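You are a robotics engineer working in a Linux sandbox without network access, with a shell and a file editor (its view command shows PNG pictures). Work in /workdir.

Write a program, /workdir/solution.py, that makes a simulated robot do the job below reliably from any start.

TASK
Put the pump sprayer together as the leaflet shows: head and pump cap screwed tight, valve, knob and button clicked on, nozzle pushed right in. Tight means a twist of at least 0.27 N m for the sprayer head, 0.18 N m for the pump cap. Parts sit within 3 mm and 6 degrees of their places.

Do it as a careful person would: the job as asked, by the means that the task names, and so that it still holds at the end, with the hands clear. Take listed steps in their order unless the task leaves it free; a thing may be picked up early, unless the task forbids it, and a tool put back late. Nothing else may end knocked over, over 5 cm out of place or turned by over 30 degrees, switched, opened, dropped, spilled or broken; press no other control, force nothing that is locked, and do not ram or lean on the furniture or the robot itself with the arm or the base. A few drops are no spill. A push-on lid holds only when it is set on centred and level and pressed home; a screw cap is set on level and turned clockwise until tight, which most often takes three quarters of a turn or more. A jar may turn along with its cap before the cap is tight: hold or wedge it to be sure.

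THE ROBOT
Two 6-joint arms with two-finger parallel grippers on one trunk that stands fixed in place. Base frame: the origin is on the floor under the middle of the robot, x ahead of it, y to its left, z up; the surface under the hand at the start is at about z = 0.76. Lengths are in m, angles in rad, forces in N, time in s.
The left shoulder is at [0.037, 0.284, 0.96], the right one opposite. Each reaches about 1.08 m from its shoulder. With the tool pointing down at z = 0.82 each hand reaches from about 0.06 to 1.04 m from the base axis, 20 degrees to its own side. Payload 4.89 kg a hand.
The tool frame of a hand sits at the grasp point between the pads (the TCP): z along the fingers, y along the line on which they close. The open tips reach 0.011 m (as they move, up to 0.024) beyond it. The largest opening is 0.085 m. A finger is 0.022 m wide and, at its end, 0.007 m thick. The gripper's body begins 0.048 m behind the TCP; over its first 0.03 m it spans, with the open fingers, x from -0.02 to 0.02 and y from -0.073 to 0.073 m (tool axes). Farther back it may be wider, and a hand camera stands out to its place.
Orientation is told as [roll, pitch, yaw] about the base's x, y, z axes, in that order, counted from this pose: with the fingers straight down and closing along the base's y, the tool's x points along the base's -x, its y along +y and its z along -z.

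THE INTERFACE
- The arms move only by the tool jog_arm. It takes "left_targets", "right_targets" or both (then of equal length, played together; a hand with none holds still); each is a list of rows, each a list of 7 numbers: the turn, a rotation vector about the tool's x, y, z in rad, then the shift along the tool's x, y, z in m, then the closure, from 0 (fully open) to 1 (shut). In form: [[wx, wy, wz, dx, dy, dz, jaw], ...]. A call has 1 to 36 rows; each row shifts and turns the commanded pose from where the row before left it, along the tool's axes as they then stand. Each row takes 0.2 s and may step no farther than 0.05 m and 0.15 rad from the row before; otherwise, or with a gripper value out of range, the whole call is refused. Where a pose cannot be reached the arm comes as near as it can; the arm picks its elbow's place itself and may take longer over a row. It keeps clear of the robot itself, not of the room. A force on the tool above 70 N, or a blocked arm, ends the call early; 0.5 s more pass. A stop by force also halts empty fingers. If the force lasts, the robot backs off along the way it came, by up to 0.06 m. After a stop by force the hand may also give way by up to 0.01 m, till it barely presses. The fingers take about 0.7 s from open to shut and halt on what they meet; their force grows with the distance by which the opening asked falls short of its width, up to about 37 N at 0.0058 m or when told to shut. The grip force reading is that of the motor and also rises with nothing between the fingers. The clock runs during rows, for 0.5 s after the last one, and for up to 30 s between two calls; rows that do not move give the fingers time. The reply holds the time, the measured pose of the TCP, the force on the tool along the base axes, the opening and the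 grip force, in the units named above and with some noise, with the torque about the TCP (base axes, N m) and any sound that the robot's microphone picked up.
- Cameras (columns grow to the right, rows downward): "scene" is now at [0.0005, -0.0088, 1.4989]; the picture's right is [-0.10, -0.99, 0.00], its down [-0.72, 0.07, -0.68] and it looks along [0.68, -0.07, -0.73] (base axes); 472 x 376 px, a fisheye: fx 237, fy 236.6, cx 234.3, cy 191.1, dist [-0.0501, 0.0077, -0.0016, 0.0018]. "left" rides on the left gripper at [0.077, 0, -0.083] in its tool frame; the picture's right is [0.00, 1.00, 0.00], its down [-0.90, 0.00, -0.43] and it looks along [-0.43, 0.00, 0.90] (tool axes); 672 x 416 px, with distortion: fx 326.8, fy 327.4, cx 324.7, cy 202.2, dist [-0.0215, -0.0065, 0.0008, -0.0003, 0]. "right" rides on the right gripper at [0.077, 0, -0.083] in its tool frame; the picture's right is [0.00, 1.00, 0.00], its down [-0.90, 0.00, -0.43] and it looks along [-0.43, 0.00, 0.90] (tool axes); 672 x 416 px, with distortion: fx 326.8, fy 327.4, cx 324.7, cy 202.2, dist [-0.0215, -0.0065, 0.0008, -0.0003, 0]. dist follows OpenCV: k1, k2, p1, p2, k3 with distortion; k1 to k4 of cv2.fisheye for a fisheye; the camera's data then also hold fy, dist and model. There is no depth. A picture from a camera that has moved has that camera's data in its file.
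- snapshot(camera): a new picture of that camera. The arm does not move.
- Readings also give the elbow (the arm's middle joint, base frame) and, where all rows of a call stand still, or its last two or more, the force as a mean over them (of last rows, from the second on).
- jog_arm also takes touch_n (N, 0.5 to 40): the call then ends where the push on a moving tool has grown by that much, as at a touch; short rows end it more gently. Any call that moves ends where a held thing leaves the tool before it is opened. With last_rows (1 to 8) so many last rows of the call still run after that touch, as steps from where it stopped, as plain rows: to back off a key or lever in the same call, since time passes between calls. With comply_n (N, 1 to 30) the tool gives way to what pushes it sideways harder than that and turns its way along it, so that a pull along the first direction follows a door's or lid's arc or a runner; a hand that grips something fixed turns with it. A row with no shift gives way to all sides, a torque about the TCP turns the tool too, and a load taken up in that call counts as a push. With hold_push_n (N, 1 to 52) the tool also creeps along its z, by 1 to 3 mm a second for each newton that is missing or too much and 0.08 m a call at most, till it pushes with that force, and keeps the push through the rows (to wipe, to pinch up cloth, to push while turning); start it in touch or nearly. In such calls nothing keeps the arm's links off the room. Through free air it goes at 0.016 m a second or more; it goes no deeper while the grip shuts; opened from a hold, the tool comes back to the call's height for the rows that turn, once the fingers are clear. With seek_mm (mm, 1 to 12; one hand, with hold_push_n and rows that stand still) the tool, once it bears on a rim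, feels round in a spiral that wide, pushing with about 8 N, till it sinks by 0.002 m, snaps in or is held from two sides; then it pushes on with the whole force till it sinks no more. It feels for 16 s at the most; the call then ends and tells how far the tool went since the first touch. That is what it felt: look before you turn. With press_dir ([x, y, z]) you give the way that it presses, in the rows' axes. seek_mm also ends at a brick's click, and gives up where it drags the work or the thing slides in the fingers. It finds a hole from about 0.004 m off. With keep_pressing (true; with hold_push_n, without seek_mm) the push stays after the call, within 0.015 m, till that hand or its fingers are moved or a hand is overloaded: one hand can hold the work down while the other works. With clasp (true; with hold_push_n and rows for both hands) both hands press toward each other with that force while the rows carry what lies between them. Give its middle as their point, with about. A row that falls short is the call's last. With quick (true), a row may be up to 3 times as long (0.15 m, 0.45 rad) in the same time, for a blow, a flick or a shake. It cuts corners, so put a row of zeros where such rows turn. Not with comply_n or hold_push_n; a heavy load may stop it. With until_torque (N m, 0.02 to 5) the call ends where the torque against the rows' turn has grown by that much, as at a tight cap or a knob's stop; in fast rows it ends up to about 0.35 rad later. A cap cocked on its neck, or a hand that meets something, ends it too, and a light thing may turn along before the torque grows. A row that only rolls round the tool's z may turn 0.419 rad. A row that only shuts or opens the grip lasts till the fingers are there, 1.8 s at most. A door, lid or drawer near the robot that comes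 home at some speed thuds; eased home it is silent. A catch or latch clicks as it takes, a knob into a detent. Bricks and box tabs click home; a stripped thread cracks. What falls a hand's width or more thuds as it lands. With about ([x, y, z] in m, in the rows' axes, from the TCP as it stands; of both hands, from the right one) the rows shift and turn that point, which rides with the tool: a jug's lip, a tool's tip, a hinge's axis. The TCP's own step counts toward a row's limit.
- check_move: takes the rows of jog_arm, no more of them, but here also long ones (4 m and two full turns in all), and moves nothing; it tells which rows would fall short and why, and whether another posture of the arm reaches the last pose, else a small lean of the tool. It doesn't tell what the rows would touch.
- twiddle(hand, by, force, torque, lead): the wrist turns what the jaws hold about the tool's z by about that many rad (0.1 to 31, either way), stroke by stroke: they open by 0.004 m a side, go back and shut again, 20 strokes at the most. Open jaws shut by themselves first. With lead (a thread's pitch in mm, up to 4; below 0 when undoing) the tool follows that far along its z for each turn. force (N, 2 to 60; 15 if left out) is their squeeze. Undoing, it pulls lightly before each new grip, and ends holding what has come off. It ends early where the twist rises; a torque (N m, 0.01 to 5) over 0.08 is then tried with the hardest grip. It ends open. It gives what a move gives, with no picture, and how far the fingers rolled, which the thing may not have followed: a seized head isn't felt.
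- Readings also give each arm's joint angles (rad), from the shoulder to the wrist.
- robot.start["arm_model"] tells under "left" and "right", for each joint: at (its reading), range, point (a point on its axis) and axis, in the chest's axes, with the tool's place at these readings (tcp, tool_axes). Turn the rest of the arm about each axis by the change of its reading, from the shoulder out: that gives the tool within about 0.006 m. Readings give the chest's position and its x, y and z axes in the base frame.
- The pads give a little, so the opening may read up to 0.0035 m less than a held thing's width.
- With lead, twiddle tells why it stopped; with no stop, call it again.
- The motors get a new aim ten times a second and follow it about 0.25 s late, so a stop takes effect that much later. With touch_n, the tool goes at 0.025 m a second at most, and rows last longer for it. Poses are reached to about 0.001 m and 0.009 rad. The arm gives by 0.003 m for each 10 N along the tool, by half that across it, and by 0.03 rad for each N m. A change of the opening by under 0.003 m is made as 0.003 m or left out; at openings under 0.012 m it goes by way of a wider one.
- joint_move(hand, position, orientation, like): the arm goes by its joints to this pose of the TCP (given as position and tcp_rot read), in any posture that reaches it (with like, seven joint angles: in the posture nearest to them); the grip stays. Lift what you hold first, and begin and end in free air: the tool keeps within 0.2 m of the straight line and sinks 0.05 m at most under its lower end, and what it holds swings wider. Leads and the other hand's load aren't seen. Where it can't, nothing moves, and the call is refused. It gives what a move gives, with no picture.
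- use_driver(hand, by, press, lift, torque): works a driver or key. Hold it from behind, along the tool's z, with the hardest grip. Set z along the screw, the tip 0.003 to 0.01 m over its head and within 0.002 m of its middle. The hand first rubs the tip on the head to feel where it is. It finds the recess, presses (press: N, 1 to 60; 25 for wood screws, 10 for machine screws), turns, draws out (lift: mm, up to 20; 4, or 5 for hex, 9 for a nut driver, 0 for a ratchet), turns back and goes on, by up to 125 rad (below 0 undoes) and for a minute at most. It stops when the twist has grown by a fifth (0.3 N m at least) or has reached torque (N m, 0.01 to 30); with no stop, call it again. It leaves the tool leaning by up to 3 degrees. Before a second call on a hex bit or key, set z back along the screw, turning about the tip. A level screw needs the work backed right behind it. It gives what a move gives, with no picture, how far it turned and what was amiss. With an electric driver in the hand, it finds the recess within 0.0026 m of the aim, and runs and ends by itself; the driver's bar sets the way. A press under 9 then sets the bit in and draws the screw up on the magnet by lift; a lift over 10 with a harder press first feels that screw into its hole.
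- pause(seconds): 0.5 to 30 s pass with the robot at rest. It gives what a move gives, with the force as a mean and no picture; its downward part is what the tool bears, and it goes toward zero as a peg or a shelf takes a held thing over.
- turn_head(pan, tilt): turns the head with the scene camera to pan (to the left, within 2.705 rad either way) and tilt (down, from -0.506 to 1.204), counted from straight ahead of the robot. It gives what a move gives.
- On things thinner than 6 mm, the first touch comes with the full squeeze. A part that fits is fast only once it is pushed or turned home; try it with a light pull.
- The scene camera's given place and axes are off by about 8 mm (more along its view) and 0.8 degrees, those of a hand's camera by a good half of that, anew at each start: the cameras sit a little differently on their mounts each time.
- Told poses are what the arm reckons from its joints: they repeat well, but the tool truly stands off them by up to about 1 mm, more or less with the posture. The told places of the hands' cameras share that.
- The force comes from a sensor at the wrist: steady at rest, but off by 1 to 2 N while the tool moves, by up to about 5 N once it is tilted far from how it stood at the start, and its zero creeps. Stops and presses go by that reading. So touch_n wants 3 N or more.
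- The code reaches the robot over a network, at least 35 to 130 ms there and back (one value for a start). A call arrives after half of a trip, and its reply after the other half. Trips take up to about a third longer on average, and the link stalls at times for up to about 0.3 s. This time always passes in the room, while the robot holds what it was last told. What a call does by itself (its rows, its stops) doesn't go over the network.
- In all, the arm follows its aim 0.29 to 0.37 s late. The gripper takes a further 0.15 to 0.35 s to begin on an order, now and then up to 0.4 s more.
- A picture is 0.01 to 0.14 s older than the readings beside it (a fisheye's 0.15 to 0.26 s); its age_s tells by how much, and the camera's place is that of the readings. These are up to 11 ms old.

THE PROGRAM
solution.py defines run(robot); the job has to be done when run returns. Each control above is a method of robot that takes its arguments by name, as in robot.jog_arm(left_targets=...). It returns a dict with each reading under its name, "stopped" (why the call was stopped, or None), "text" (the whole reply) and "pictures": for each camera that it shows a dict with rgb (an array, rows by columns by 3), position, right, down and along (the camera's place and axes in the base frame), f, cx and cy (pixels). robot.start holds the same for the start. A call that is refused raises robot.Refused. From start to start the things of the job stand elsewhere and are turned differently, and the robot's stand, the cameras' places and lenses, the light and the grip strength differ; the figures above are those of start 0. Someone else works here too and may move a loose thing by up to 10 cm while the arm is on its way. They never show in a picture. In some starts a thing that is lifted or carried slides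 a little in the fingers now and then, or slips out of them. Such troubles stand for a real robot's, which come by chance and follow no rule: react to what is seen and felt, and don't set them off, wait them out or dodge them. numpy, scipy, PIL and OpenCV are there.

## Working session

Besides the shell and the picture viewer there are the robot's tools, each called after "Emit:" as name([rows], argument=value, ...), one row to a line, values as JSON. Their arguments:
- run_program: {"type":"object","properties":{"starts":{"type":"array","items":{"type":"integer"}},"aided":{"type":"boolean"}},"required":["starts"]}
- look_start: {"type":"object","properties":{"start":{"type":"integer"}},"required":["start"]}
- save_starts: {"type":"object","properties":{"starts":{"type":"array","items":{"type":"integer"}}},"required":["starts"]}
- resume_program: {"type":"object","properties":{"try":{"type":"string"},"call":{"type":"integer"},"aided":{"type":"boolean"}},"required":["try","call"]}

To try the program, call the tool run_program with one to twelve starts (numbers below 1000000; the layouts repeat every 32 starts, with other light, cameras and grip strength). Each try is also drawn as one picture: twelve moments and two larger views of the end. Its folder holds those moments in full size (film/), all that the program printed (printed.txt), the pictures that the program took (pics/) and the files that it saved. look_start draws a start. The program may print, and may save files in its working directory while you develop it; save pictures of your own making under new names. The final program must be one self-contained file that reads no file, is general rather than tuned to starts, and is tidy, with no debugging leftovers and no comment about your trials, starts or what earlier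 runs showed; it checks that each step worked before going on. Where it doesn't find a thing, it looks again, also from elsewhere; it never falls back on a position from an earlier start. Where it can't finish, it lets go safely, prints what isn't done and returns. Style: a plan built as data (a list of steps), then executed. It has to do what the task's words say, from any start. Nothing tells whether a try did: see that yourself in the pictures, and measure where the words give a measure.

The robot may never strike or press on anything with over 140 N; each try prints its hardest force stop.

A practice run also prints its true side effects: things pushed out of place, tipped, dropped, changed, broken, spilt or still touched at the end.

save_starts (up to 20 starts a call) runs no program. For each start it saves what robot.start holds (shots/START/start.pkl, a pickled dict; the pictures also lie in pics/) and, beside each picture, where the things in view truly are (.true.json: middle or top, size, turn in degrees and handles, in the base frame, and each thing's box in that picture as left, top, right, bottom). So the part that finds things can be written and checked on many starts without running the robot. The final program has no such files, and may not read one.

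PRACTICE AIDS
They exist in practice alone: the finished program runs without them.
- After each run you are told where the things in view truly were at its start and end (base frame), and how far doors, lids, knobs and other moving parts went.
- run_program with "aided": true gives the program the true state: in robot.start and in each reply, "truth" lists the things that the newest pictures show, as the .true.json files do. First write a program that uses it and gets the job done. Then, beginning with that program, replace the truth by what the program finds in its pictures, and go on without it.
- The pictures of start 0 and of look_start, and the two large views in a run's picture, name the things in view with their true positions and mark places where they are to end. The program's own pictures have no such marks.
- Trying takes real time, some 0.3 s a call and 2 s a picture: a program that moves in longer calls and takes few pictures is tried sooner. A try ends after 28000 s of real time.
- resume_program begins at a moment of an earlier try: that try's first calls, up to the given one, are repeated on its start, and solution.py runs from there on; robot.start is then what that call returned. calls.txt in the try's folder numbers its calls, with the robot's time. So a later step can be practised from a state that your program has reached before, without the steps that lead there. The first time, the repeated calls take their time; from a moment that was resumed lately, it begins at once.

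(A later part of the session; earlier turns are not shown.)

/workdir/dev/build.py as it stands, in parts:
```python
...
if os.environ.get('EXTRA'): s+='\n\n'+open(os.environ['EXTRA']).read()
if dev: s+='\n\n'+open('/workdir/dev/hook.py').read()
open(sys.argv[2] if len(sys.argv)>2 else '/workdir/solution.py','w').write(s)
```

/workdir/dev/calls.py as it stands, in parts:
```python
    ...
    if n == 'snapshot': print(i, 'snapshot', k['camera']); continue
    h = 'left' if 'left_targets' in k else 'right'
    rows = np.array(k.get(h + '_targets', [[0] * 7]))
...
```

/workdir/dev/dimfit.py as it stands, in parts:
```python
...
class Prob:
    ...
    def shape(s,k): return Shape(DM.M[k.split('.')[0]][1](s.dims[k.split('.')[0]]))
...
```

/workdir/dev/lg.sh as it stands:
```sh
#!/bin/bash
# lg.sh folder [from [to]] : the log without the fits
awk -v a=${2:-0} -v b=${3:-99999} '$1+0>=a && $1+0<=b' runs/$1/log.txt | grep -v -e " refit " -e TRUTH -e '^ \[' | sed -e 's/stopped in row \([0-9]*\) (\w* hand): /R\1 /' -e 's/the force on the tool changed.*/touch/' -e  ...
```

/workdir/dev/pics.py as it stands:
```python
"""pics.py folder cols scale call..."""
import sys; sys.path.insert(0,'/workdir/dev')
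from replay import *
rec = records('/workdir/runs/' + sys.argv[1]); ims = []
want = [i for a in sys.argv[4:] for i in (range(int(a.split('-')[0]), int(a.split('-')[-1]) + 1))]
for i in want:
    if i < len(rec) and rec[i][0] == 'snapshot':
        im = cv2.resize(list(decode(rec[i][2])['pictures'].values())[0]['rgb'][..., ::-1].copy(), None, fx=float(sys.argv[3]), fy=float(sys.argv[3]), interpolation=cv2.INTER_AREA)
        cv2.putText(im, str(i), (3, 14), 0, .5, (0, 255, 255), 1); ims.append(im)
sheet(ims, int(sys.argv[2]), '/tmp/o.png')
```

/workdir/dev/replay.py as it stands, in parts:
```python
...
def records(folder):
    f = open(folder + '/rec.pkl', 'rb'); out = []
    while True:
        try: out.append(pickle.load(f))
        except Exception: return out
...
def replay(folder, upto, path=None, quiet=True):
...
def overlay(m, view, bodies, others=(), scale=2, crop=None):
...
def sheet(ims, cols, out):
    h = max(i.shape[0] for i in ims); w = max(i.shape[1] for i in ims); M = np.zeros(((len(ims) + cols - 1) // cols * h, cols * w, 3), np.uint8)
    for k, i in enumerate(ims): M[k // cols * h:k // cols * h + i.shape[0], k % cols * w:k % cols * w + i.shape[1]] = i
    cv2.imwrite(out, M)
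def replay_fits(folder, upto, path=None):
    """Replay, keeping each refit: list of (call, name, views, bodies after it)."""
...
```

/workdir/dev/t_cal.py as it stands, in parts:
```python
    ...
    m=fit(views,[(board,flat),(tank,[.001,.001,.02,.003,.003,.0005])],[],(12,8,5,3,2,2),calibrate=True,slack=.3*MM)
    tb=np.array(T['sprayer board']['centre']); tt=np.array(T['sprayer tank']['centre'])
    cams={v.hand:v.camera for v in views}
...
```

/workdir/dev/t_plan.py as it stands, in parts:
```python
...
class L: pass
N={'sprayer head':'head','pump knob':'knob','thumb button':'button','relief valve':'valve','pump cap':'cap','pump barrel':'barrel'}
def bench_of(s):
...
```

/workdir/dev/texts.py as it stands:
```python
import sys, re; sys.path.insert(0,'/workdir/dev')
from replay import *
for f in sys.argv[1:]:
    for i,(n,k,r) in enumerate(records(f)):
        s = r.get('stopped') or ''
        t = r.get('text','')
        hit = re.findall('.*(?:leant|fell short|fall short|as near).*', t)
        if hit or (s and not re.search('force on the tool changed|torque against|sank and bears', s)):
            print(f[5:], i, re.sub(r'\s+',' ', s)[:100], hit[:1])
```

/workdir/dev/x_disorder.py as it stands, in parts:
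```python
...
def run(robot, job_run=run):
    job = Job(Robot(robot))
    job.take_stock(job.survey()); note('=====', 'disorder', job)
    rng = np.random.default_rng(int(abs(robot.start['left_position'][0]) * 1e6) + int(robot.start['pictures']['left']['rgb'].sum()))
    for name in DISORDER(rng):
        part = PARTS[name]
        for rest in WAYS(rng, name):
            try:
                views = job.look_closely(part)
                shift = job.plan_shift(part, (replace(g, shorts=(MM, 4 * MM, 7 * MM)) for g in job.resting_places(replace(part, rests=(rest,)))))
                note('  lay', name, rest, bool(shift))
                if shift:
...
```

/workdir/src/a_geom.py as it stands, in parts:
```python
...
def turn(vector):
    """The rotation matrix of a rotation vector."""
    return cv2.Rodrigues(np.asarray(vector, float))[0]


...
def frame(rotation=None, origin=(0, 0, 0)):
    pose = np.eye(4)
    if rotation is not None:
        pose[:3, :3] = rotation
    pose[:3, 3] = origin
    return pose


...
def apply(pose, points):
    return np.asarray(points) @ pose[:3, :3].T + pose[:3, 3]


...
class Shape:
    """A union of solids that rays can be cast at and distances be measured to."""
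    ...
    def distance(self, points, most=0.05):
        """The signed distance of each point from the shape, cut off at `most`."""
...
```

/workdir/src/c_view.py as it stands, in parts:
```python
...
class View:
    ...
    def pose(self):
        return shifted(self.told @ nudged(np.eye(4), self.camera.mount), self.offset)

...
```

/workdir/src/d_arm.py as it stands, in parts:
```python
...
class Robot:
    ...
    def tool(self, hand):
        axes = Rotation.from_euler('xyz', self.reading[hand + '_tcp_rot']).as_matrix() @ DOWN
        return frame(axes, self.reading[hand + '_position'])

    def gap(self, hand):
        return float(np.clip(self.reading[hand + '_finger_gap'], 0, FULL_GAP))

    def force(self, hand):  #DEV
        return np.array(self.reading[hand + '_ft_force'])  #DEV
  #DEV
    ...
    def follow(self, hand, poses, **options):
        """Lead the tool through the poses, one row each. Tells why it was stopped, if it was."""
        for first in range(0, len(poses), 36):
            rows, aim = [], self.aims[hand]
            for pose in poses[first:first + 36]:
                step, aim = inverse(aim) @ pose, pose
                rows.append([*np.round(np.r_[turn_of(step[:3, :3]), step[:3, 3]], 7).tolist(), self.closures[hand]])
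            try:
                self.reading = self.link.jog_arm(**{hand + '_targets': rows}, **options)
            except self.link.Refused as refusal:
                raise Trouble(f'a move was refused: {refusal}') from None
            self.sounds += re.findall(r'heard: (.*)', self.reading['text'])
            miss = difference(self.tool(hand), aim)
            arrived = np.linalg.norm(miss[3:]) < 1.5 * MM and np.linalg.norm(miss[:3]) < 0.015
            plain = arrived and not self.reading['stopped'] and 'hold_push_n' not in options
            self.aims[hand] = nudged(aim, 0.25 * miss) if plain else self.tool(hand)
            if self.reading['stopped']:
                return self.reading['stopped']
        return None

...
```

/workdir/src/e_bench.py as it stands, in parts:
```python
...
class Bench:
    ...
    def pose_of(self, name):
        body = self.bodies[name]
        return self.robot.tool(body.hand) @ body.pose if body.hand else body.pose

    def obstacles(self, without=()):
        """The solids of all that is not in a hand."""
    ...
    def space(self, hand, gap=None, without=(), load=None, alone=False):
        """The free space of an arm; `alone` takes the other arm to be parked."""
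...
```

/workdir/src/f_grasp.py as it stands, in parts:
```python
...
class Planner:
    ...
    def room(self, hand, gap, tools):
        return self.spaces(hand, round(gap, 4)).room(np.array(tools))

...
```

```bash
cd /workdir; tail -5 runs/031_start58/log.txt | cut -c1-200; cat runs/031_start58/printed.txt | tail; tail -3 runs/031_start58/calls.txt | cut -c1-200; for s in 55 57 61; do echo == $s; W=200 dev/lg.sh 031_start$s | grep -B12 -A6 "not on its seat" | head -40; done; grep -n "acos" src/*.py | cut -c1-150
```

```text
  26   49   refit nozzle 12 0.82+0.00/926
  26   49   refit rod 12 0.82+0.00/330
  26   49  search head 0.78/3257 [ 0.5 -0.8 -0.1  0.8 -0.2  0.8]
  26   49  search knob 0.84/1463 [ 0.   0.   1.   0.6 -0.2  0.8]
  26   49  search button 0.84/694 [0.  0.  1.  0.6 0.2 0.8]
24 45.7 s snapshot
25 48.9 s jog_arm
26 48.9 s snapshot
== 55
 214 682 grasp head right w 18+18 slant 60 lean 32 cost 3.05 short 1 1
 218 716 gripped head gap 18.0 [-0.2 -0.2 0.5] [ 0.4 -0.2 -0.1] [ 0.3 -0.4 1.3] None
 227 743 lies head [ 715.2 -117.7 782.4] tilt 24.4
 227 743 grasp head right w 54+18 slant 15 lean 9 cost 1.05 short 8 1
 231 758 gripped head gap 54.0 [0.1 0.1 0.5] [-0.1 -0.4 -0.2] [ 0.8 -0.3 0.2] None
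 233 761 in hand head [-11.7 9.9 5.9 0.5 -0.2 -0.2] 0.65
 235 769 in hand head [-3.7 7.7 1.1 -1. 0.3 0.1] 0.63
 241 781 measure head [ 2.5 -0.4 -0.5 0.3 0.2 0.7] [-0.9 -0.4 0.8 -0.2 0.7 0.2]
 243 786 set on head [16.3 0.5 0.2] goal 7.5 [ 0.5 -0.2 0.7] R2 touch
 244 795 seek R6 it sank and bears again, or is held from two sides; the commanded pose is now the measured one stopped in row 6 (right hand): it sank and bears again, or is held from two sides; the c
 245 797 set on head [7.6 3.4 0.2] goal 7.5 [1.2 0.5 0.4] R3 touch
 252 814 inspect head [7.5 6.2 0.6]
 252 814 TROUBLE head the head is not on its seat | None []
 266 849 lies head [777.3 56.8 906.4] tilt 0.4
 266 849 grasp head right w 54+18 slant 15 lean 15 cost 1.02 short 8 1
 271 866 gripped head gap 52.8 [-0.4 0.4 0.7] [0.5 0.4 1.1] [ 1.8 -0.1 1.9] None
 273 869 in hand head [ 1.1 -19.2 32.9 0.2 1. -0.6] 0.64
 275 872 in hand head [ 5.4 -12.5 36.8 -0. 1. -0.7] 0.67
 281 884 measure head [-2. 8.7 2.7 -0.3 -0.2 0.9] [-0.9 2.2 -1.2 0.5 -0.8 1.8]
== 57
 148 484 push 17 [-0.5 -0.3 -3.2] [-1.8 -0.1 16.7] []
 149 486 push 22 [-0.7 -0.1 -7. ] [ 1. 0.7 21.9] ['snap']
 156 502 inspect valve [0.4 0.3 1.4]
 156 502 ===== screw the head tight
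 160 510 lies head [ 617.3 -295.3 797.5] tilt 90.0
 160 510 grasp head right w 18+18 slant 45 lean 46 cost 3.10 short 8 1
 164 519 gripped head gap 17.9 [-0.3 0.1 0.2] [-0. -0.3 -0. ] [ 0.2 1. -1.9] None
 166 522 in hand head [ 7.5 -4.9 1.3 0.7 -0.3 -0.2] 0.58
 168 526 in hand head [ 7.2 -0.6 1.1 0.7 -0.3 -0.9] 0.65
 174 535 measure head [-10.3 -15.4 -3.3 -0.4 0.1 0.8] [ 2.1 -1.4 -0.3 -0.2 -0.4 -0.5]
 176 539 set on head [8.7 1. 0.3] goal 7.5 [ 0.4 1.2 -0.1] R3 touch
 178 543 inspect head [-0. 0.1 0. ]
 178 543 TROUBLE head the head is not on its seat | None []
 182 557 TROUBLE head no free way for the right arm | None []
 186 574 TROUBLE head no free way for the right arm | None []
 190 591 TROUBLE head no free way for the right arm | None []
 194 607 TROUBLE head no free way for the right arm | None []
 198 623 TROUBLE head no free way for the right arm | None []
 202 639 TROUBLE head no free way for the right arm | None []
== 61
 193 645 push 17 [-0.6 0. -3. ] [-1. -1.8 17.6] []
 194 647 push 22 [-0.6 0. -6.7] [-0.9 -2. 21.3] ['snap']
 201 663 inspect valve [0.6 0.4 1.4]
 201 663 ===== screw the head tight
 205 672 lies head [ 687.4 -420.5 796.7] tilt 89.7
 205 672 grasp head right w 18+18 slant 45 lean 46 cost 3.05 short 8 1
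 209 686 gripped head gap 18.1 [ 0.1 -0.1 0.2] [-0.6 0.4 0.2] [ 0.1 -1.2 3. ] None
 211 689 in hand head [-3.7 -4.3 -1.7 0.1 0.8 -0.2] 0.67
 213 700 in hand head [-7.1 0.5 -3.7 0.4 -0.2 -1.4] 0.71
 219 711 measure head [ 12.5 -14.1 5.8 -0.4 -0.5 0.2] [ 0.5 -1.1 -0.1 -0.3 -0.2 0.4]
 221 716 set on head [8.6 0.3 0.3] goal 7.5 [-3.1 -0.2 2.3] R3 touch
 223 720 inspect head [-0. 0.1 0.1]
 223 720 TROUBLE head the head is not on its seat | None []
 238 763 inspect head [7.9 0.2 0.1]
 243 782 wind 166 z 942.1 0.08 [-0.1 1.7 4.2] None
 244 786 wind 89 z 941.3 0.08 [2.6 2.3 5.6] None
 244 786 twists [] [2.6 2.3 5.6] []
 252 815 wind 166 z 940.3 0.07 [-0.6 -0.4 5.6] None
 253 821 wind 144 z 938.7 0.04 [0.1 1.8 3.7] None
src/a_geom.py:270:                for a in math.atan2(e[1], e[0]) + np.array([-1, 1]) * math.acos(cosine):
src/g_find.py:27:        return pose[2, 3], math.hypot(*pose[:2, 3]), math.acos(np.clip(pose[2, 2], -1, 1))
src/g_find.py:177:        note(' lies', name, body.pose[:3, 3] * 1e3, 'tilt %.1f' % math.degrees(math.acos(min(1, body.pose[2, 2]))))  #DEV
src/h_hand.py:59:        if grasp: note(' grasp', part.name, grasp.hand, 'w %.0f+%.0f slant %.0f lean %.0f cost %.2f short %.0f' % (grasp.width * 1e3,
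```

```bash
cd /workdir; ls runs/031_start58 runs/031_start58/pics | head -30; cat > /tmp/v3.py <<'E'
import sys; sys.path.insert(0,'/workdir/dev')
from replay import *
import faulthandler; faulthandler.enable(); faulthandler.dump_traceback_later(150, exit=True)
m, job, link = replay('/workdir/runs/031_start58', 27, quiet=False)
E
timeout 200 python /tmp/v3.py 2>&1 | tail -20 | cut -c1-200
```

```text
runs/031_start58:
calls.txt
film
film.png
log.txt
pics
printed.txt
rec.pkl
solution.py

runs/031_start58/pics:
000_left.json
000_left.png
000_right.json
000_right.png
000_scene.json
000_scene.png
002_left.json
002_left.png
004_right.json
004_right.png
008_left.json
008_left.png
010_left.json
010_left.png
013_left.json
013_left.png
016_left.json
016_left.png
018_left.json
26   refit nozzle 12 0.82+0.00/926
26   refit rod 12 0.82+0.00/330
26  search head 0.78/3257 [ 0.5 -0.8 -0.1  0.8 -0.2  0.8]
26  search knob 0.84/1463 [ 0.   0.   1.   0.6 -0.2  0.8]
26  search button 0.84/694 [0.  0.  1.  0.6 0.2 0.8]
26  search valve 0.85/527 [-0.8  0.6  0.1  0.8  0.1  0.8]
26  search cap 0.75/1100 [-0.3  0.   0.9  0.6 -0.1  0.8]
26  search barrel 0.72/1339 [ 0.1 -1.   0.   0.6  0.   0.8]
26 ===== disorder
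```

```bash
cd /workdir; W=220 dev/lg.sh 031_start55 214 400 | cut -c1-170; python dev/pics.py 031_start55 3 0.66 236-252
```

```text
 214 682 lies head [ 753.6 -129.4 798.1] tilt 89.5
 214 682 grasp head right w 18+18 slant 60 lean 32 cost 3.05 short 1 1
 218 716 gripped head gap 18.0 [-0.2 -0.2 0.5] [ 0.4 -0.2 -0.1] [ 0.3 -0.4 1.3] None
 227 743 lies head [ 715.2 -117.7 782.4] tilt 24.4
 227 743 grasp head right w 54+18 slant 15 lean 9 cost 1.05 short 8 1
 231 758 gripped head gap 54.0 [0.1 0.1 0.5] [-0.1 -0.4 -0.2] [ 0.8 -0.3 0.2] None
 233 761 in hand head [-11.7 9.9 5.9 0.5 -0.2 -0.2] 0.65
 235 769 in hand head [-3.7 7.7 1.1 -1. 0.3 0.1] 0.63
 241 781 measure head [ 2.5 -0.4 -0.5 0.3 0.2 0.7] [-0.9 -0.4 0.8 -0.2 0.7 0.2]
 243 786 set on head [16.3 0.5 0.2] goal 7.5 [ 0.5 -0.2 0.7] R2 touch
 244 795 seek R6 it sank and bears again, or is held from two sides; the commanded pose is now the measured one stopped in row 6 (right hand): it sank and bears again, or
 245 797 set on head [7.6 3.4 0.2] goal 7.5 [1.2 0.5 0.4] R3 touch
 252 814 inspect head [7.5 6.2 0.6]
 252 814 TROUBLE head the head is not on its seat | None []
 266 849 lies head [777.3 56.8 906.4] tilt 0.4
 266 849 grasp head right w 54+18 slant 15 lean 15 cost 1.02 short 8 1
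 271 866 gripped head gap 52.8 [-0.4 0.4 0.7] [0.5 0.4 1.1] [ 1.8 -0.1 1.9] None
 273 869 in hand head [ 1.1 -19.2 32.9 0.2 1. -0.6] 0.64
 275 872 in hand head [ 5.4 -12.5 36.8 -0. 1. -0.7] 0.67
 281 884 measure head [-2. 8.7 2.7 -0.3 -0.2 0.9] [-0.9 2.2 -1.2 0.5 -0.8 1.8]
 283 888 set on head [18.4 0.2 0.3] goal 7.5 [ 1.6 -0.6 -1.6] R2 touch
 284 906 seek head pan, tilt: [0.208, 0.969] None
 285 908 set on head [16.9 2.2 0.6] goal 7.5 [ 1.7 -1.2 1.2] R2 touch
 286 925 seek head pan, tilt: [0.208, 0.969] None
 287 927 set on head [17.1 0.9 0.6] goal 7.5 [ 2. -0.6 0.8] R2 touch
 287 927 TROUBLE head the head does not go on | R2 touch
 289 928 in hand head [14.6 14.2 25.4 0.8 0.5 -1. ] 0.68
 291 932 in hand head [16.6 14.2 25.9 0.8 0.7 -0.9] 0.70
 293 934 in hand head [14.3 13.3 26.6 1. 0.6 -0.7] 0.70
 299 944 measure head [-3.7 12.7 6.4 0.1 -0.2 0.4] [ 1.8 -0.3 3.4 -0.1 -0.5 1.2]
 301 949 set on head [17.3 0.6 0.4] goal 7.5 [ 0.8 -0.7 -0.7] R2 touch
 302 966 seek head pan, tilt: [0.208, 0.969] None
 303 968 set on head [16.8 1.5 0.6] goal 7.5 [ 1.3 -1.5 0.9] R2 touch
 304 985 seek head pan, tilt: [0.208, 0.969] None
 305 987 set on head [16.6 3. 0.6] goal 7.5 [ 1.3 -1.3 -0.3] R2 touch
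 305 987 TROUBLE head the head does not go on | R2 touch
 307 988 in hand head [11.3 19.7 23.3 1. 1. -1. ] 0.67
 310 999 TROUBLE head the right arm did not arrive: R10 the force on the tool passed its limit at 99 N (the readings are from after the stop); the commanded pose is now t
 312 1001 in hand head [ -8.8 -362.7 -3.9 -8.2 0.9 -3. ] 0.77
 313 1005 TROUBLE head the right arm did not arrive: R8 the force on the tool passed its limit at 84 N (the readings are from after the stop); the commanded pose is now t
 315 1007 in hand head [ -2.2 -528.4 18.3 -12.8 0.4 -2.3] 0.72
 316 1012 TROUBLE head the right arm did not arrive: R17 the force on the tool passed its limit at 80 N (the readings are from after the stop); the commanded pose is now 
 318 1013 in hand head [ -4.5 -10.8 -15.7 1.6 0.2 1.5] 0.15
 319 1019 TROUBLE head the right arm did not arrive: R17 the held thing left the tool; the commanded pose is now the measured one | stopped in row 17 (right hand): the he
 347 1124 search head 0.68/2111 [-0.6 -0.8 0.1 0.8 -0.1 0.9]
 347 1124 search barrel 0.70/883 [1. 0.2 0. 0.7 0.1 0.8]
 351 1144 lies head [ 785. -146.9 856.5] tilt 82.0
 351 1144 grasp head left w 54+18 slant 45 lean 39 cost 3.28 short 1 1
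 359 1206 gripped head gap 55.5 [-0.3 -0.5 0. ] [-0.8 -0.1 1. ] [-0.4 0.3 4.5] None
 361 1216 TROUBLE head the left arm did not arrive: R31 the force on the tool passed its limit at 83 N (the readings are from after the stop); the commanded pose is now t
 363 1217 in hand head [-30.8 170.2 -36.4 1. 1.1 4. ] 0.29
 364 1222 TROUBLE head the left arm did not arrive: R9 the held thing left the tool; the commanded pose is now the measured one | stopped in row 9 (left hand): the held t
 371 1254 END real 2174 s cpu 225
```

View /tmp/o.png

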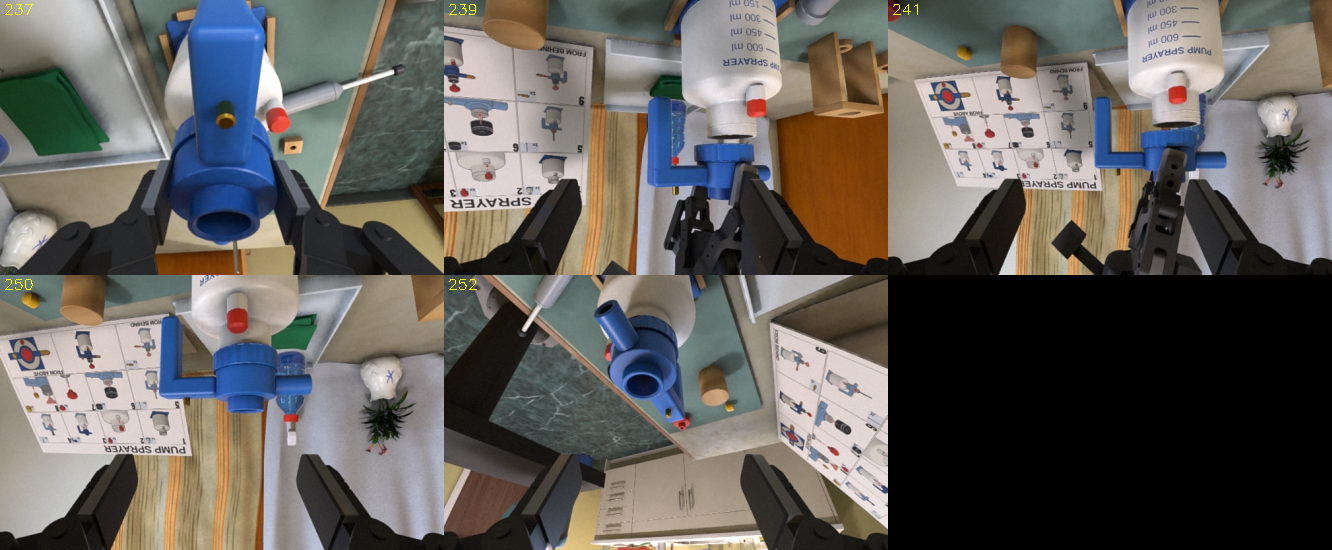

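```bash
cd /workdir; free -m; cat /sys/fs/cgroup/memory.max /sys/fs/cgroup/memory.events /sys/fs/cgroup/memory.peak 2>/dev/null; dmesg 2>/dev/null | tail -3; cat > /tmp/v4.py <<'E'
import sys; sys.path.insert(0,'/workdir/dev')
from replay import *
import resource
m, job, fits = replay_fits('/workdir/runs/031_start55', 253)
print('peak MB', resource.getrusage(resource.RUSAGE_SELF).ru_maxrss/1e3)
ims=[]
for f in fits:
    if f['call'] in (241,252) and f['name']=='head':
        print(f['call'], f['share'], f['before']['tank'].pose[:3,3]*1e3, f['bodies']['tank'].pose[:3,3]*1e3, f['bodies']['tank'].pose[:3,2]*57.3, f['bodies']['head'].pose[:3,3]*1e3)
        b=f['bodies']; ims+=[overlay(m,v,[b['head'],b['tank']],[x for n,x in b.items() if n not in('head','tank')],2,(660,560)) for v in f['views'][-2:]]
sheet(ims,2,'/tmp/o.png')
rec=records('/workdir/runs/031_start55')
for i in range(225,275):
    for t in rec[i][2].get('truth',[]):
        if t['name'] in('sprayer tank','sprayer head','relief valve') and rec[i][0]=='snapshot': print(i,t['name'],t['centre'],t.get('yaw'),end=' | ')
    if rec[i][0]=='snapshot': print()
E
timeout 570 python /tmp/v4.py
```

```text
               total        used        free      shared  buff/cache   available
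Mem:            3984         334        3427          13         455        3650
Swap:              0           0           0
screw the head tight: the head is not on its seat
peak MB 1011.828
241 0.6755430467119041 [779.7  49.5 768.5] [779.4  50.2 768.7] [-0.   0.1 57.3] [ 6.9  0.5 38.7]
252 0.7348477696135206 [779.4  50.2 768.7] [777.9  50.4 769. ] [-0.1  0.  57.3] [778.6  56.6 906.1]
225 relief valve [0.738, 0.058, 0.888] 136.0 | 225 sprayer head [0.715, -0.11, 0.79] 90.0 | 225 sprayer tank [0.778, 0.058, 0.84] -90.0 | 
227 relief valve [0.738, 0.058, 0.888] 136.0 | 227 sprayer head [0.715, -0.11, 0.79] 90.0 | 227 sprayer tank [0.778, 0.058, 0.84] -90.0 | 
229 relief valve [0.738, 0.058, 0.888] 136.0 | 229 sprayer head [0.715, -0.11, 0.79] 90.0 | 229 sprayer tank [0.778, 0.058, 0.84] -90.0 | 
233 relief valve [0.738, 0.058, 0.888] 136.0 | 233 sprayer head [0.715, -0.109, 0.835] 90.0 | 233 sprayer tank [0.778, 0.058, 0.84] -90.0 | 
235 relief valve [0.738, 0.058, 0.888] 136.0 | 235 sprayer head [0.778, 0.039, 0.946] -98.0 | 235 sprayer tank [0.778, 0.058, 0.84] -90.0 | 
237 relief valve [0.738, 0.058, 0.888] 136.0 | 237 sprayer head [0.778, 0.037, 0.927] -98.0 | 237 sprayer tank [0.778, 0.058, 0.84] -90.0 | 
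239 relief valve [0.738, 0.058, 0.888] 136.0 | 239 sprayer head [0.778, 0.037, 0.927] -98.0 | 239 sprayer tank [0.778, 0.058, 0.84] -90.0 | 
241 relief valve [0.738, 0.058, 0.888] 136.0 | 241 sprayer head [0.778, 0.037, 0.927] -98.0 | 241 sprayer tank [0.778, 0.058, 0.84] -90.0 | 
250 relief valve [0.738, 0.058, 0.888] 136.0 | 250 sprayer head [0.776, 0.046, 0.91] -96.0 | 250 sprayer tank [0.778, 0.058, 0.84] -90.0 | 
252 relief valve [0.738, 0.058, 0.888] 136.0 | 252 sprayer head [0.776, 0.046, 0.91] -96.0 | 252 sprayer tank [0.778, 0.058, 0.84] -90.0 | 
254 relief valve [0.738, 0.058, 0.888] 136.0 | 254 sprayer head [0.776, 0.046, 0.91] -96.0 | 254 sprayer tank [0.778, 0.058, 0.84] -90.0 | 
256 relief valve [0.738, 0.058, 0.888] 136.0 | 256 sprayer head [0.776, 0.046, 0.91] -96.0 | 256 sprayer tank [0.778, 0.058, 0.84] -90.0 | 
259 relief valve [0.738, 0.058, 0.888] 136.0 | 259 sprayer head [0.776, 0.046, 0.91] -96.0 | 259 sprayer tank [0.778, 0.058, 0.84] -90.0 | 
261 relief valve [0.738, 0.058, 0.888] 136.0 | 261 sprayer head [0.776, 0.046, 0.91] -96.0 | 261 sprayer tank [0.778, 0.058, 0.84] -90.0 | 
264 relief valve [0.738, 0.058, 0.888] 136.0 | 264 sprayer head [0.776, 0.046, 0.91] -96.0 | 264 sprayer tank [0.778, 0.058, 0.84] -90.0 | 
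266 relief valve [0.738, 0.058, 0.888] 136.0 | 266 sprayer head [0.776, 0.046, 0.91] -96.0 | 266 sprayer tank [0.778, 0.058, 0.84] -90.0 | 
269 relief valve [0.738, 0.058, 0.888] 136.0 | 269 sprayer head [0.776, 0.046, 0.91] -96.0 | 269 sprayer tank [0.778, 0.058, 0.84] -90.0 | 
273 relief valve [0.737, 0.057, 0.932] 136.0 | 273 sprayer head [0.775, 0.045, 0.953] -99.0 | 273 sprayer tank [0.777, 0.057, 0.884] -90.0 | 
```

View /tmp/o.png

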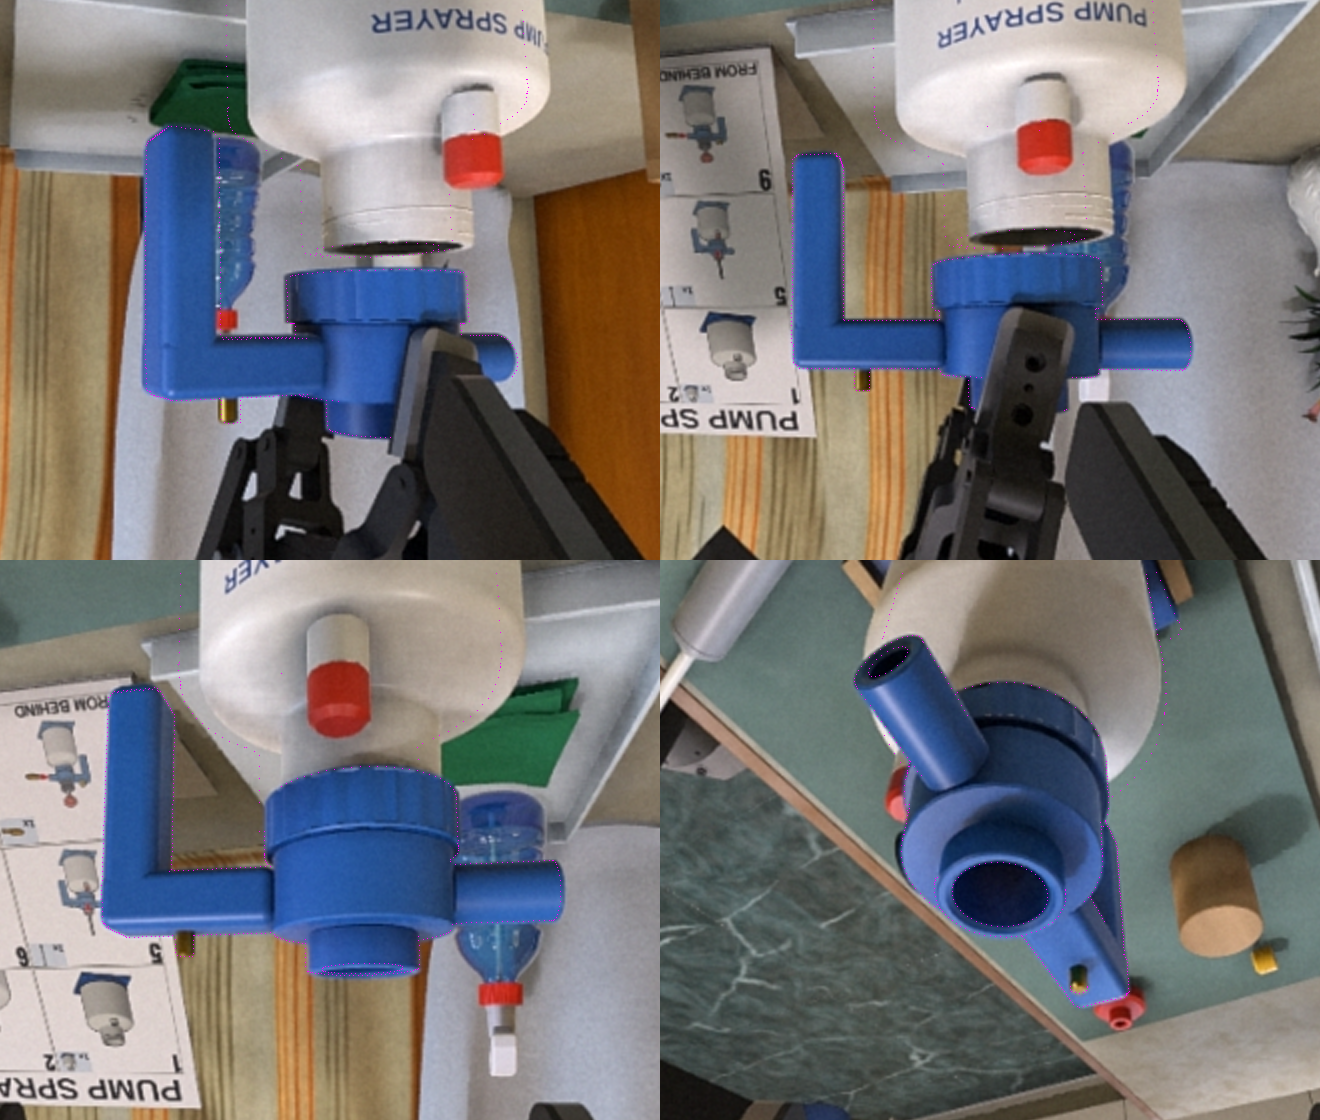

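```bash
cd /workdir; cat > dev/moved.py <<'E'
"""moved.py folder... : when the tank or the board truly moved"""
import sys; sys.path.insert(0,'/workdir/dev')
from replay import *
for d in sys.argv[1:]:
    rec=records(d); last={}; out=[]
    for i,(n,k,r) in enumerate(rec):
        for t in r.get('truth',[]):
            if t['name'] in ('sprayer tank','sprayer board'):
                c=np.r_[t['centre'],t.get('yaw',0)/1000]
                if t['name'] in last and np.abs(c-last[t['name']][1]).max()>0.0015: out.append('%s %d-%d %s'%(t['name'][8:],last[t['name']][0],i,np.round((c-last[t['name']][1])*1e3)))
                if t['name'] not in last or np.abs(c-last[t['name']][1]).max()>0.0015: last[t['name']]=(i,c)
                else: last[t['name']]=(i,last[t['name']][1])
    print(d[5:],*out[:6],sep=' | ')
E
python dev/moved.py runs/03[01]_*; python dev/texts.py runs/031_* | cut -c1-220 | head -30
```

```text
030_start33 | tank 436-437 [ 1. -2.  1.  0.]
030_start35 | tank 416-417 [-1. -2.  1.  0.]
030_start37
030_start38 | tank 460-461 [ 1. -2.  2.  0.] | tank 465-466 [-1.  2. -2.  0.]
030_start40
030_start41
030_start42 | tank 383-384 [ 0. -2.  1.  0.]
030_start43
030_start44 | tank 410-411 [ 1. -2.  1.  0.]
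030_start48 | tank 79-80 [-2.  0.  1.  0.] | tank 84-85 [ 2.  1. -1.  0.] | tank 471-472 [ 1. -2.  1.  0.]
030_start52
030_start59 | tank 406-407 [ 1. -2.  2.  0.] | tank 409-410 [-1.  2. -2.  0.]
031_start50
031_start51
031_start53
031_start54 | tank 600-601 [ 0. -2.  1. -1.] | tank 603-604 [ 0.  2. -1.  0.]
031_start55 | tank 219-220 [-2.  8.  0.  0.] | board 219-220 [-2.  8.  0.  0.] | tank 243-244 [ 0. -2.  2.  0.] | tank 245-246 [ 0.  2. -2.  0.] | tank 271-272 [-1. -1. 44.  0.] | tank 273-274 [ 2. -8. -6.  1.]
031_start56 | tank 513-514 [ 0. -2.  1.  0.]
031_start57
031_start58
031_start60
031_start61
031_start62
031_start63
031_start53 570 stopped in row 9 (left hand): the held thing left the tool; the commanded pose is now the measured o []
031_start54 463 stopped in row 8 (right hand): the held thing left the tool; the commanded pose is now the measured  []
031_start55 310 stopped in row 10 (right hand): the force on the tool passed its limit at 99 N (the readings are fro []
031_start55 313 stopped in row 8 (right hand): the force on the tool passed its limit at 84 N (the readings are from []
031_start55 316 stopped in row 17 (right hand): the force on the tool passed its limit at 80 N (the readings are fro []
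031_start55 319 stopped in row 17 (right hand): the held thing left the tool; the commanded pose is now the measured []
031_start55 361 stopped in row 31 (left hand): the force on the tool passed its limit at 83 N (the readings are from []
031_start55 364 stopped in row 9 (left hand): the held thing left the tool; the commanded pose is now the measured o []
031_start61 488 stopped in row 13 (right hand): the held thing left the tool; the commanded pose is now the measured []
```

```bash
cd /workdir; cat > /tmp/v5.py <<'E'
import sys; sys.path.insert(0,'/workdir/dev')
from replay import *
rec=records('/workdir/runs/031_start55')
for i in range(214,228):
    n,k,r=rec[i]
    if n=='jog_arm':
        h='left' if 'left_targets' in k else 'right'
        print(i,h,len(k[h+'_targets']),np.array(r[h+'_position'])*1e3,np.round(r[h+'_tcp_rot'],2).tolist(),r[h+'_ft_force'],r[h+'_finger_gap'],(r['stopped'] or '')[:60],[l for l in r['text'].split('\n') if 'heard' in l or 'lean' in l or 'touch' in l][:2])
m, job, link = replay('/workdir/runs/031_start55', 219)
b=job.bodies
print({n:np.round(job.pose_of(n)[:3,3]*1e3) for n in b})
# follow the rows of call 220
hand='right'; aim=job.robot.aims[hand]; T=[]
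for row in rec[220][1]['right_targets']:
    aim=aim@m.frame(m.turn(row[:3]),row[3:6]); T.append(aim)
T=np.array(T); print(job.space(hand).room(T)*1e3); print(T[:,:3,3].T*1e3)
skin=b['head'].shape.skin(0.004); things=m.Shape(job.obstacles())
print(np.array([things.distance(m.apply(t@b['head'].pose,skin)).min() for t in T])*1e3)
E
timeout 570 python /tmp/v5.py; python dev/pics.py 031_start55 3 0.66 210-227
```

```text
215 right 24 [ 725.5 -214.8  843.5] [0.26, -0.5, -0.06] [1.4, 0.4, 1.1] 0.0369  []
217 right 8 [ 749.2 -203.8  800.9] [0.26, -0.5, -0.06] [0.6, -0.8, 0.9] 0.0364  []
218 right 3 [ 749.3 -203.9  801.1] [0.26, -0.5, -0.06] [0.3, -0.4, 1.3] 0.018  []
219 right 5 [ 749.1 -204.   846.4] [0.26, -0.5, -0.06] [1.2, -1.2, -0.4] 0.018  []
220 right 28 [695.8 -57.8 869.1] [-0.74, 0.91, 2.51] [1.3, -0.7, 2.0] 0.018  []
221 right 6 [696.1 -57.6 820. ] [-0.74, 0.91, 2.51] [1.9, -0.1, 3.3] 0.018 stopped in row 6 (right hand): the force on the tool changed []
222 right 3 [696.1 -57.6 820. ] [-0.74, 0.91, 2.51] [1.5, 0.1, 2.9] 0.036  []
223 right 6 [648.4 -68.8 845.2] [-0.74, 0.91, 2.51] [2.1, 0.4, 2.6] 0.036  []
224 right 10 [ 696.8 -101.6  935.1] [-0.0, 0.05, 2.88] [1.0, -0.2, -0.3] 0.0853  []
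226 right 22 [ 669.7 -118.1  927.4] [0.0, -0.45, 0.26] [0.6, -0.9, 0.1] 0.0853  []
{'board': array([735.,  50., 769.]), 'tank': array([780.,  49., 768.]), 'room': array([735.,  50., 769.]), 'leaflet': array([ 891., -298.,  766.]), 'nozzle': array([683., 326., 787.]), 'rod': array([795., 360., 768.]), 'head': array([ 753., -130.,  844.]), 'knob': array([ 675., -269.,  799.]), 'button': array([ 802., -270.,  779.]), 'valve': array([740.,  50., 887.]), 'cap': array([667., -48., 791.]), 'barrel': array([739., 124., 785.])}
[ 3.5  8.5 14.1 19.5 20.  20.  20.  20.  20.  20.  20.  20.  20.  20.  20.  20.  20.  20.  20.  20.  20.  20.  20.  20.  20.  20.  20.  20. ]
[[ 747.8  745.6  743.4  741.1  738.9  736.6  734.4  732.2  729.9  727.7  725.5  723.2  722.1  722.1  721.   718.8  716.5  714.3  712.1  709.8  707.6  705.4  703.1  700.9  698.7  696.4  695.3  695.3]
 [-200.8 -194.7 -188.6 -182.5 -176.4 -170.4 -164.3 -158.2 -152.1 -146.  -140.  -133.9 -130.8 -130.8 -127.8 -121.7 -115.6 -109.5 -103.5  -97.4  -91.3  -85.2  -79.1  -73.1  -67.   -60.9  -57.8  -57.8]
 [ 848.9  854.1  859.4  864.6  869.9  875.1  880.4  885.7  890.9  896.2  901.4  906.7  909.3  909.3  907.6  904.3  901.   897.6  894.3  891.   887.6  884.3  881.   877.6  874.3  871.   869.3  869.3]]
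[ 3.5  8.4 14.1 19.5 23.2 22.8 24.2 27.3 32.3 35.8 34.9 35.3 36.  36.  32.8 27.6 23.9 21.5 20.7 21.5 23.5 26.9 31.8 35.3 34.4 33.2 32.4 32.4]
```

View /tmp/o.png

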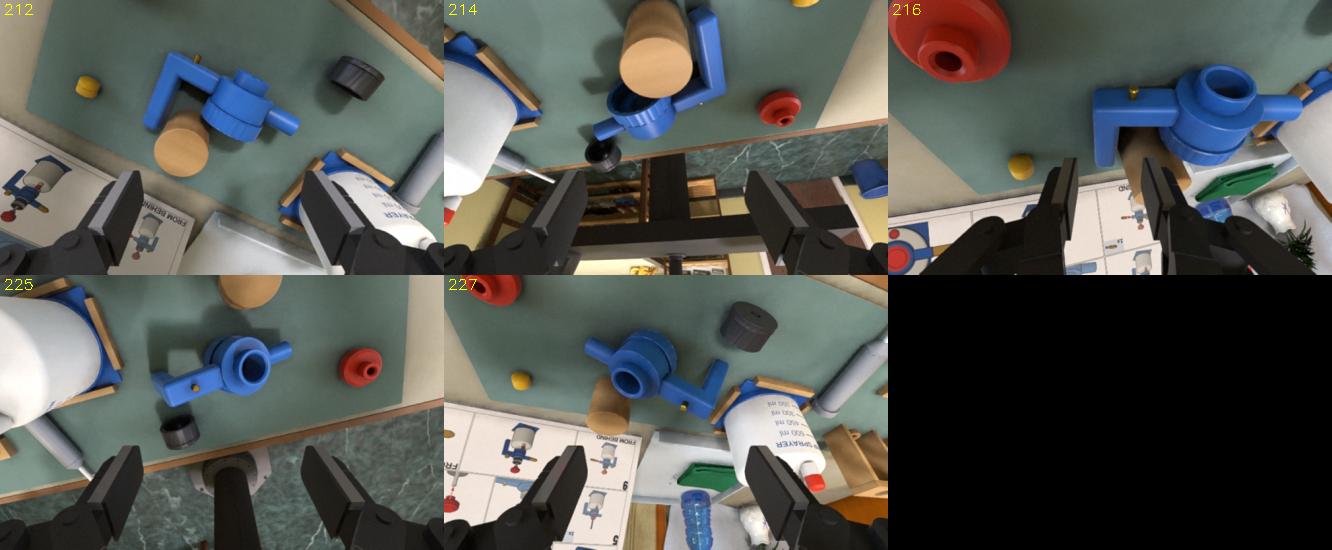

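```bash
cd /workdir; cat > /tmp/v5.py <<'E'
import sys; sys.path.insert(0,'/workdir/dev')
from replay import *
rec=records('/workdir/runs/031_start55')
for i in range(217,225):
    n,k,r=rec[i]
    print(i,r['clock'],np.round(r['right_joint angles'],2).tolist(),r['right_elbow'],r['right_ft_torque'])
print(rec[220][2]['text'][:1500])
for i in (218,219,220,221): print(i,[(t['name'],t['centre'],t.get('yaw')) for t in rec[i][2]['truth']])
E
timeout 570 python /tmp/v5.py
```

```text
217 714.4 [0.04, 0.71, 0.0, 1.85, 3.08, 1.36, 0.09] [0.3359, -0.4012, 1.2831] [0.06, 0.18, 0.04]
218 716.5 [0.04, 0.71, 0.0, 1.84, 3.08, 1.36, 0.09] [0.3359, -0.4012, 1.2831] [0.02, 0.15, 0.0]
219 719.5 [0.04, 0.62, 0.0, 1.84, 2.98, 1.36, 0.09] [0.306, -0.402, 1.3061] [0.09, 0.18, 0.05]
220 726.2 [0.38, 0.82, 0.0, 1.92, 3.83, 1.7, -2.59] [0.3459, -0.2991, 1.2497] [0.01, 0.45, 0.07]
221 729.5 [0.38, 0.93, 0.0, 1.88, 3.92, 1.7, -2.59] [0.375, -0.287, 1.2129] [0.01, 0.45, 0.04]
222 731.8 [0.38, 0.93, 0.0, 1.88, 3.92, 1.7, -2.59] [0.375, -0.287, 1.2129] [-0.05, 0.48, 0.01]
223 734.1 [0.39, 0.84, 0.0, 2.04, 3.97, 1.72, -2.58] [0.3489, -0.292, 1.2441] [-0.07, 0.49, -0.04]
224 737.5 [0.28, 0.56, 0.0, 1.4, 2.0, 1.6, -2.6] [0.2749, -0.3501, 1.3198] [0.02, 0.17, -0.01]
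clock: 726.2
left_position: [0.382, 0.42, 1.1217]
left_tcp_rot: [0.004, 0.003, 0.0]
left_ft_force: [0.2, -0.2, 0.3]
left_ft_torque: [0.0, 0.0, -0.01]
left_finger_gap: 0.0848
left_finger_force: 0.1
left_joint angles: [-0.426, -0.482, 0.0, 1.983, 1.499, 1.576, -0.424]
left_elbow: [-0.1171, 0.332, 1.337]
right_position: [0.6958, -0.0578, 0.8691]
right_tcp_rot: [-0.74, 0.907, 2.512]
right_ft_force: [1.3, -0.7, 2.0]
right_ft_torque: [0.01, 0.45, 0.07]
right_finger_gap: 0.018
right_finger_force: 43.6
right_joint angles: [0.377, 0.819, 0.0, 1.916, 3.829, 1.702, -2.588]
right_elbow: [0.3459, -0.2991, 1.2497]
right joints allow a turn about the tool's z of: [5.585, -0.349]
chest position: [-0.0, -0.0, 0.9601]
chest axes: [[1.0, 0.0, 0.0], [0.0, 1.0, 0.0], [0.0, 0.0, 1.0]]
head pan, tilt: [0.208, 0.969]
218 [('pump barrel', [0.652, 0.105, 0.78], 103.0), ('piston rod', [0.795, 0.36, 0.835], -90.0), ('spray nozzle', [0.683, 0.332, 0.786], -180.0), ('relief valve', [0.74, 0.05, 0.888], 136.0), ('sprayer head', [0.75, -0.142, 0.794], -86.0), ('pump cap', [0.655, -0.05, 0.79], 90.0), ('pump knob', [0.675, -0.27, 0.783], 64.0), ('thumb button', [0.795, -0.271, 0.777], -92.0), ('sprayer leaflet', [0.986, -0.306, 0.893], -94.0), ('sprayer tank', [0.78, 0.05, 0.84], -90.0), ('sprayer board', [0.735, 0.05, 0.816], -90.0), ('microfibre cloth', [1.028, 0.099, 0.775], None), ('tray', [1.064, 0.065, 0.772], -90.0)]
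219 [('pump barrel', [0.652, 0.105, 0.78], 103.0), ('piston rod', [0.795, 0.36, 0.835], -90.0), ('spray nozzle', [0.683, 0.332, 0.786], -180.0), ('relief valve', [0.74, 0.05, 0.888], 136.0), ('sprayer head', [0.75, -0.142, 0.839], -86.0), ('pump cap', [0.655, -0.05, 0.79], 90.0), ('pump knob', [0.675, -0.27, 0.783], 64.0), ('thumb button', [0.795, -0.271, 0.777], -92.0), ('sprayer leaflet', [0.986, -0.306, 0.893], -94.0), ('sprayer tank', [0.78, 0.05, 0.84], -90.0), ('sprayer board', [0.735, 0.05, 0.816], -90.0), ('microfibre cloth', [1.028, 0.099, 0.775], None), ('tray', [1.064, 0.065, 0.772], -90.0)]
220 [('pump barrel', [0.65, 0.113, 0.78], 103.0), ('piston rod', [0.793, 0.368, 0.835], -90.0), ('spray nozzle', [0.682, 0.341, 0.786], -178.0), ('relief valve', [0.738, 0.058, 0.888], 136.0), ('sprayer head', [0.715, -0.11, 0.839], 90.0), ('pump cap', [0.654, -0.044, 0.79], 90.0), ('pump knob', [0.673, -0.262, 0.783], 64.0), ('thumb button', [0.793, -0.263, 0.777], -92.0), ('sprayer tank', [0.778, 0.058, 0.84], -90.0), ('sprayer board', [0.733, 0.058, 0.816], -90.0), ('sprayer leaflet', [0.986, -0.306, 0.893], -94.0), ('microfibre cloth', [1.028, 0.099, 0.775], None), ('tray', [1.064, 0.065, 0.772], -90.0)]
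221 [('pump barrel', [0.65, 0.113, 0.78], 103.0), ('piston rod', [0.793, 0.368, 0.835], -90.0), ('spray nozzle', [0.682, 0.341, 0.786], -178.0), ('relief valve', [0.738, 0.058, 0.888], 136.0), ('sprayer head', [0.716, -0.11, 0.79], 90.0), ('pump cap', [0.654, -0.044, 0.79], 90.0), ('pump knob', [0.673, -0.262, 0.783], 64.0), ('thumb button', [0.793, -0.263, 0.777], -92.0), ('sprayer board', [0.733, 0.058, 0.816], -90.0), ('sprayer tank', [0.778, 0.058, 0.84], -90.0), ('microfibre cloth', [1.028, 0.099, 0.775], None), ('sprayer leaflet', [0.986, -0.306, 0.893], -94.0), ('tray', [1.064, 0.065, 0.772], -90.0)]
```

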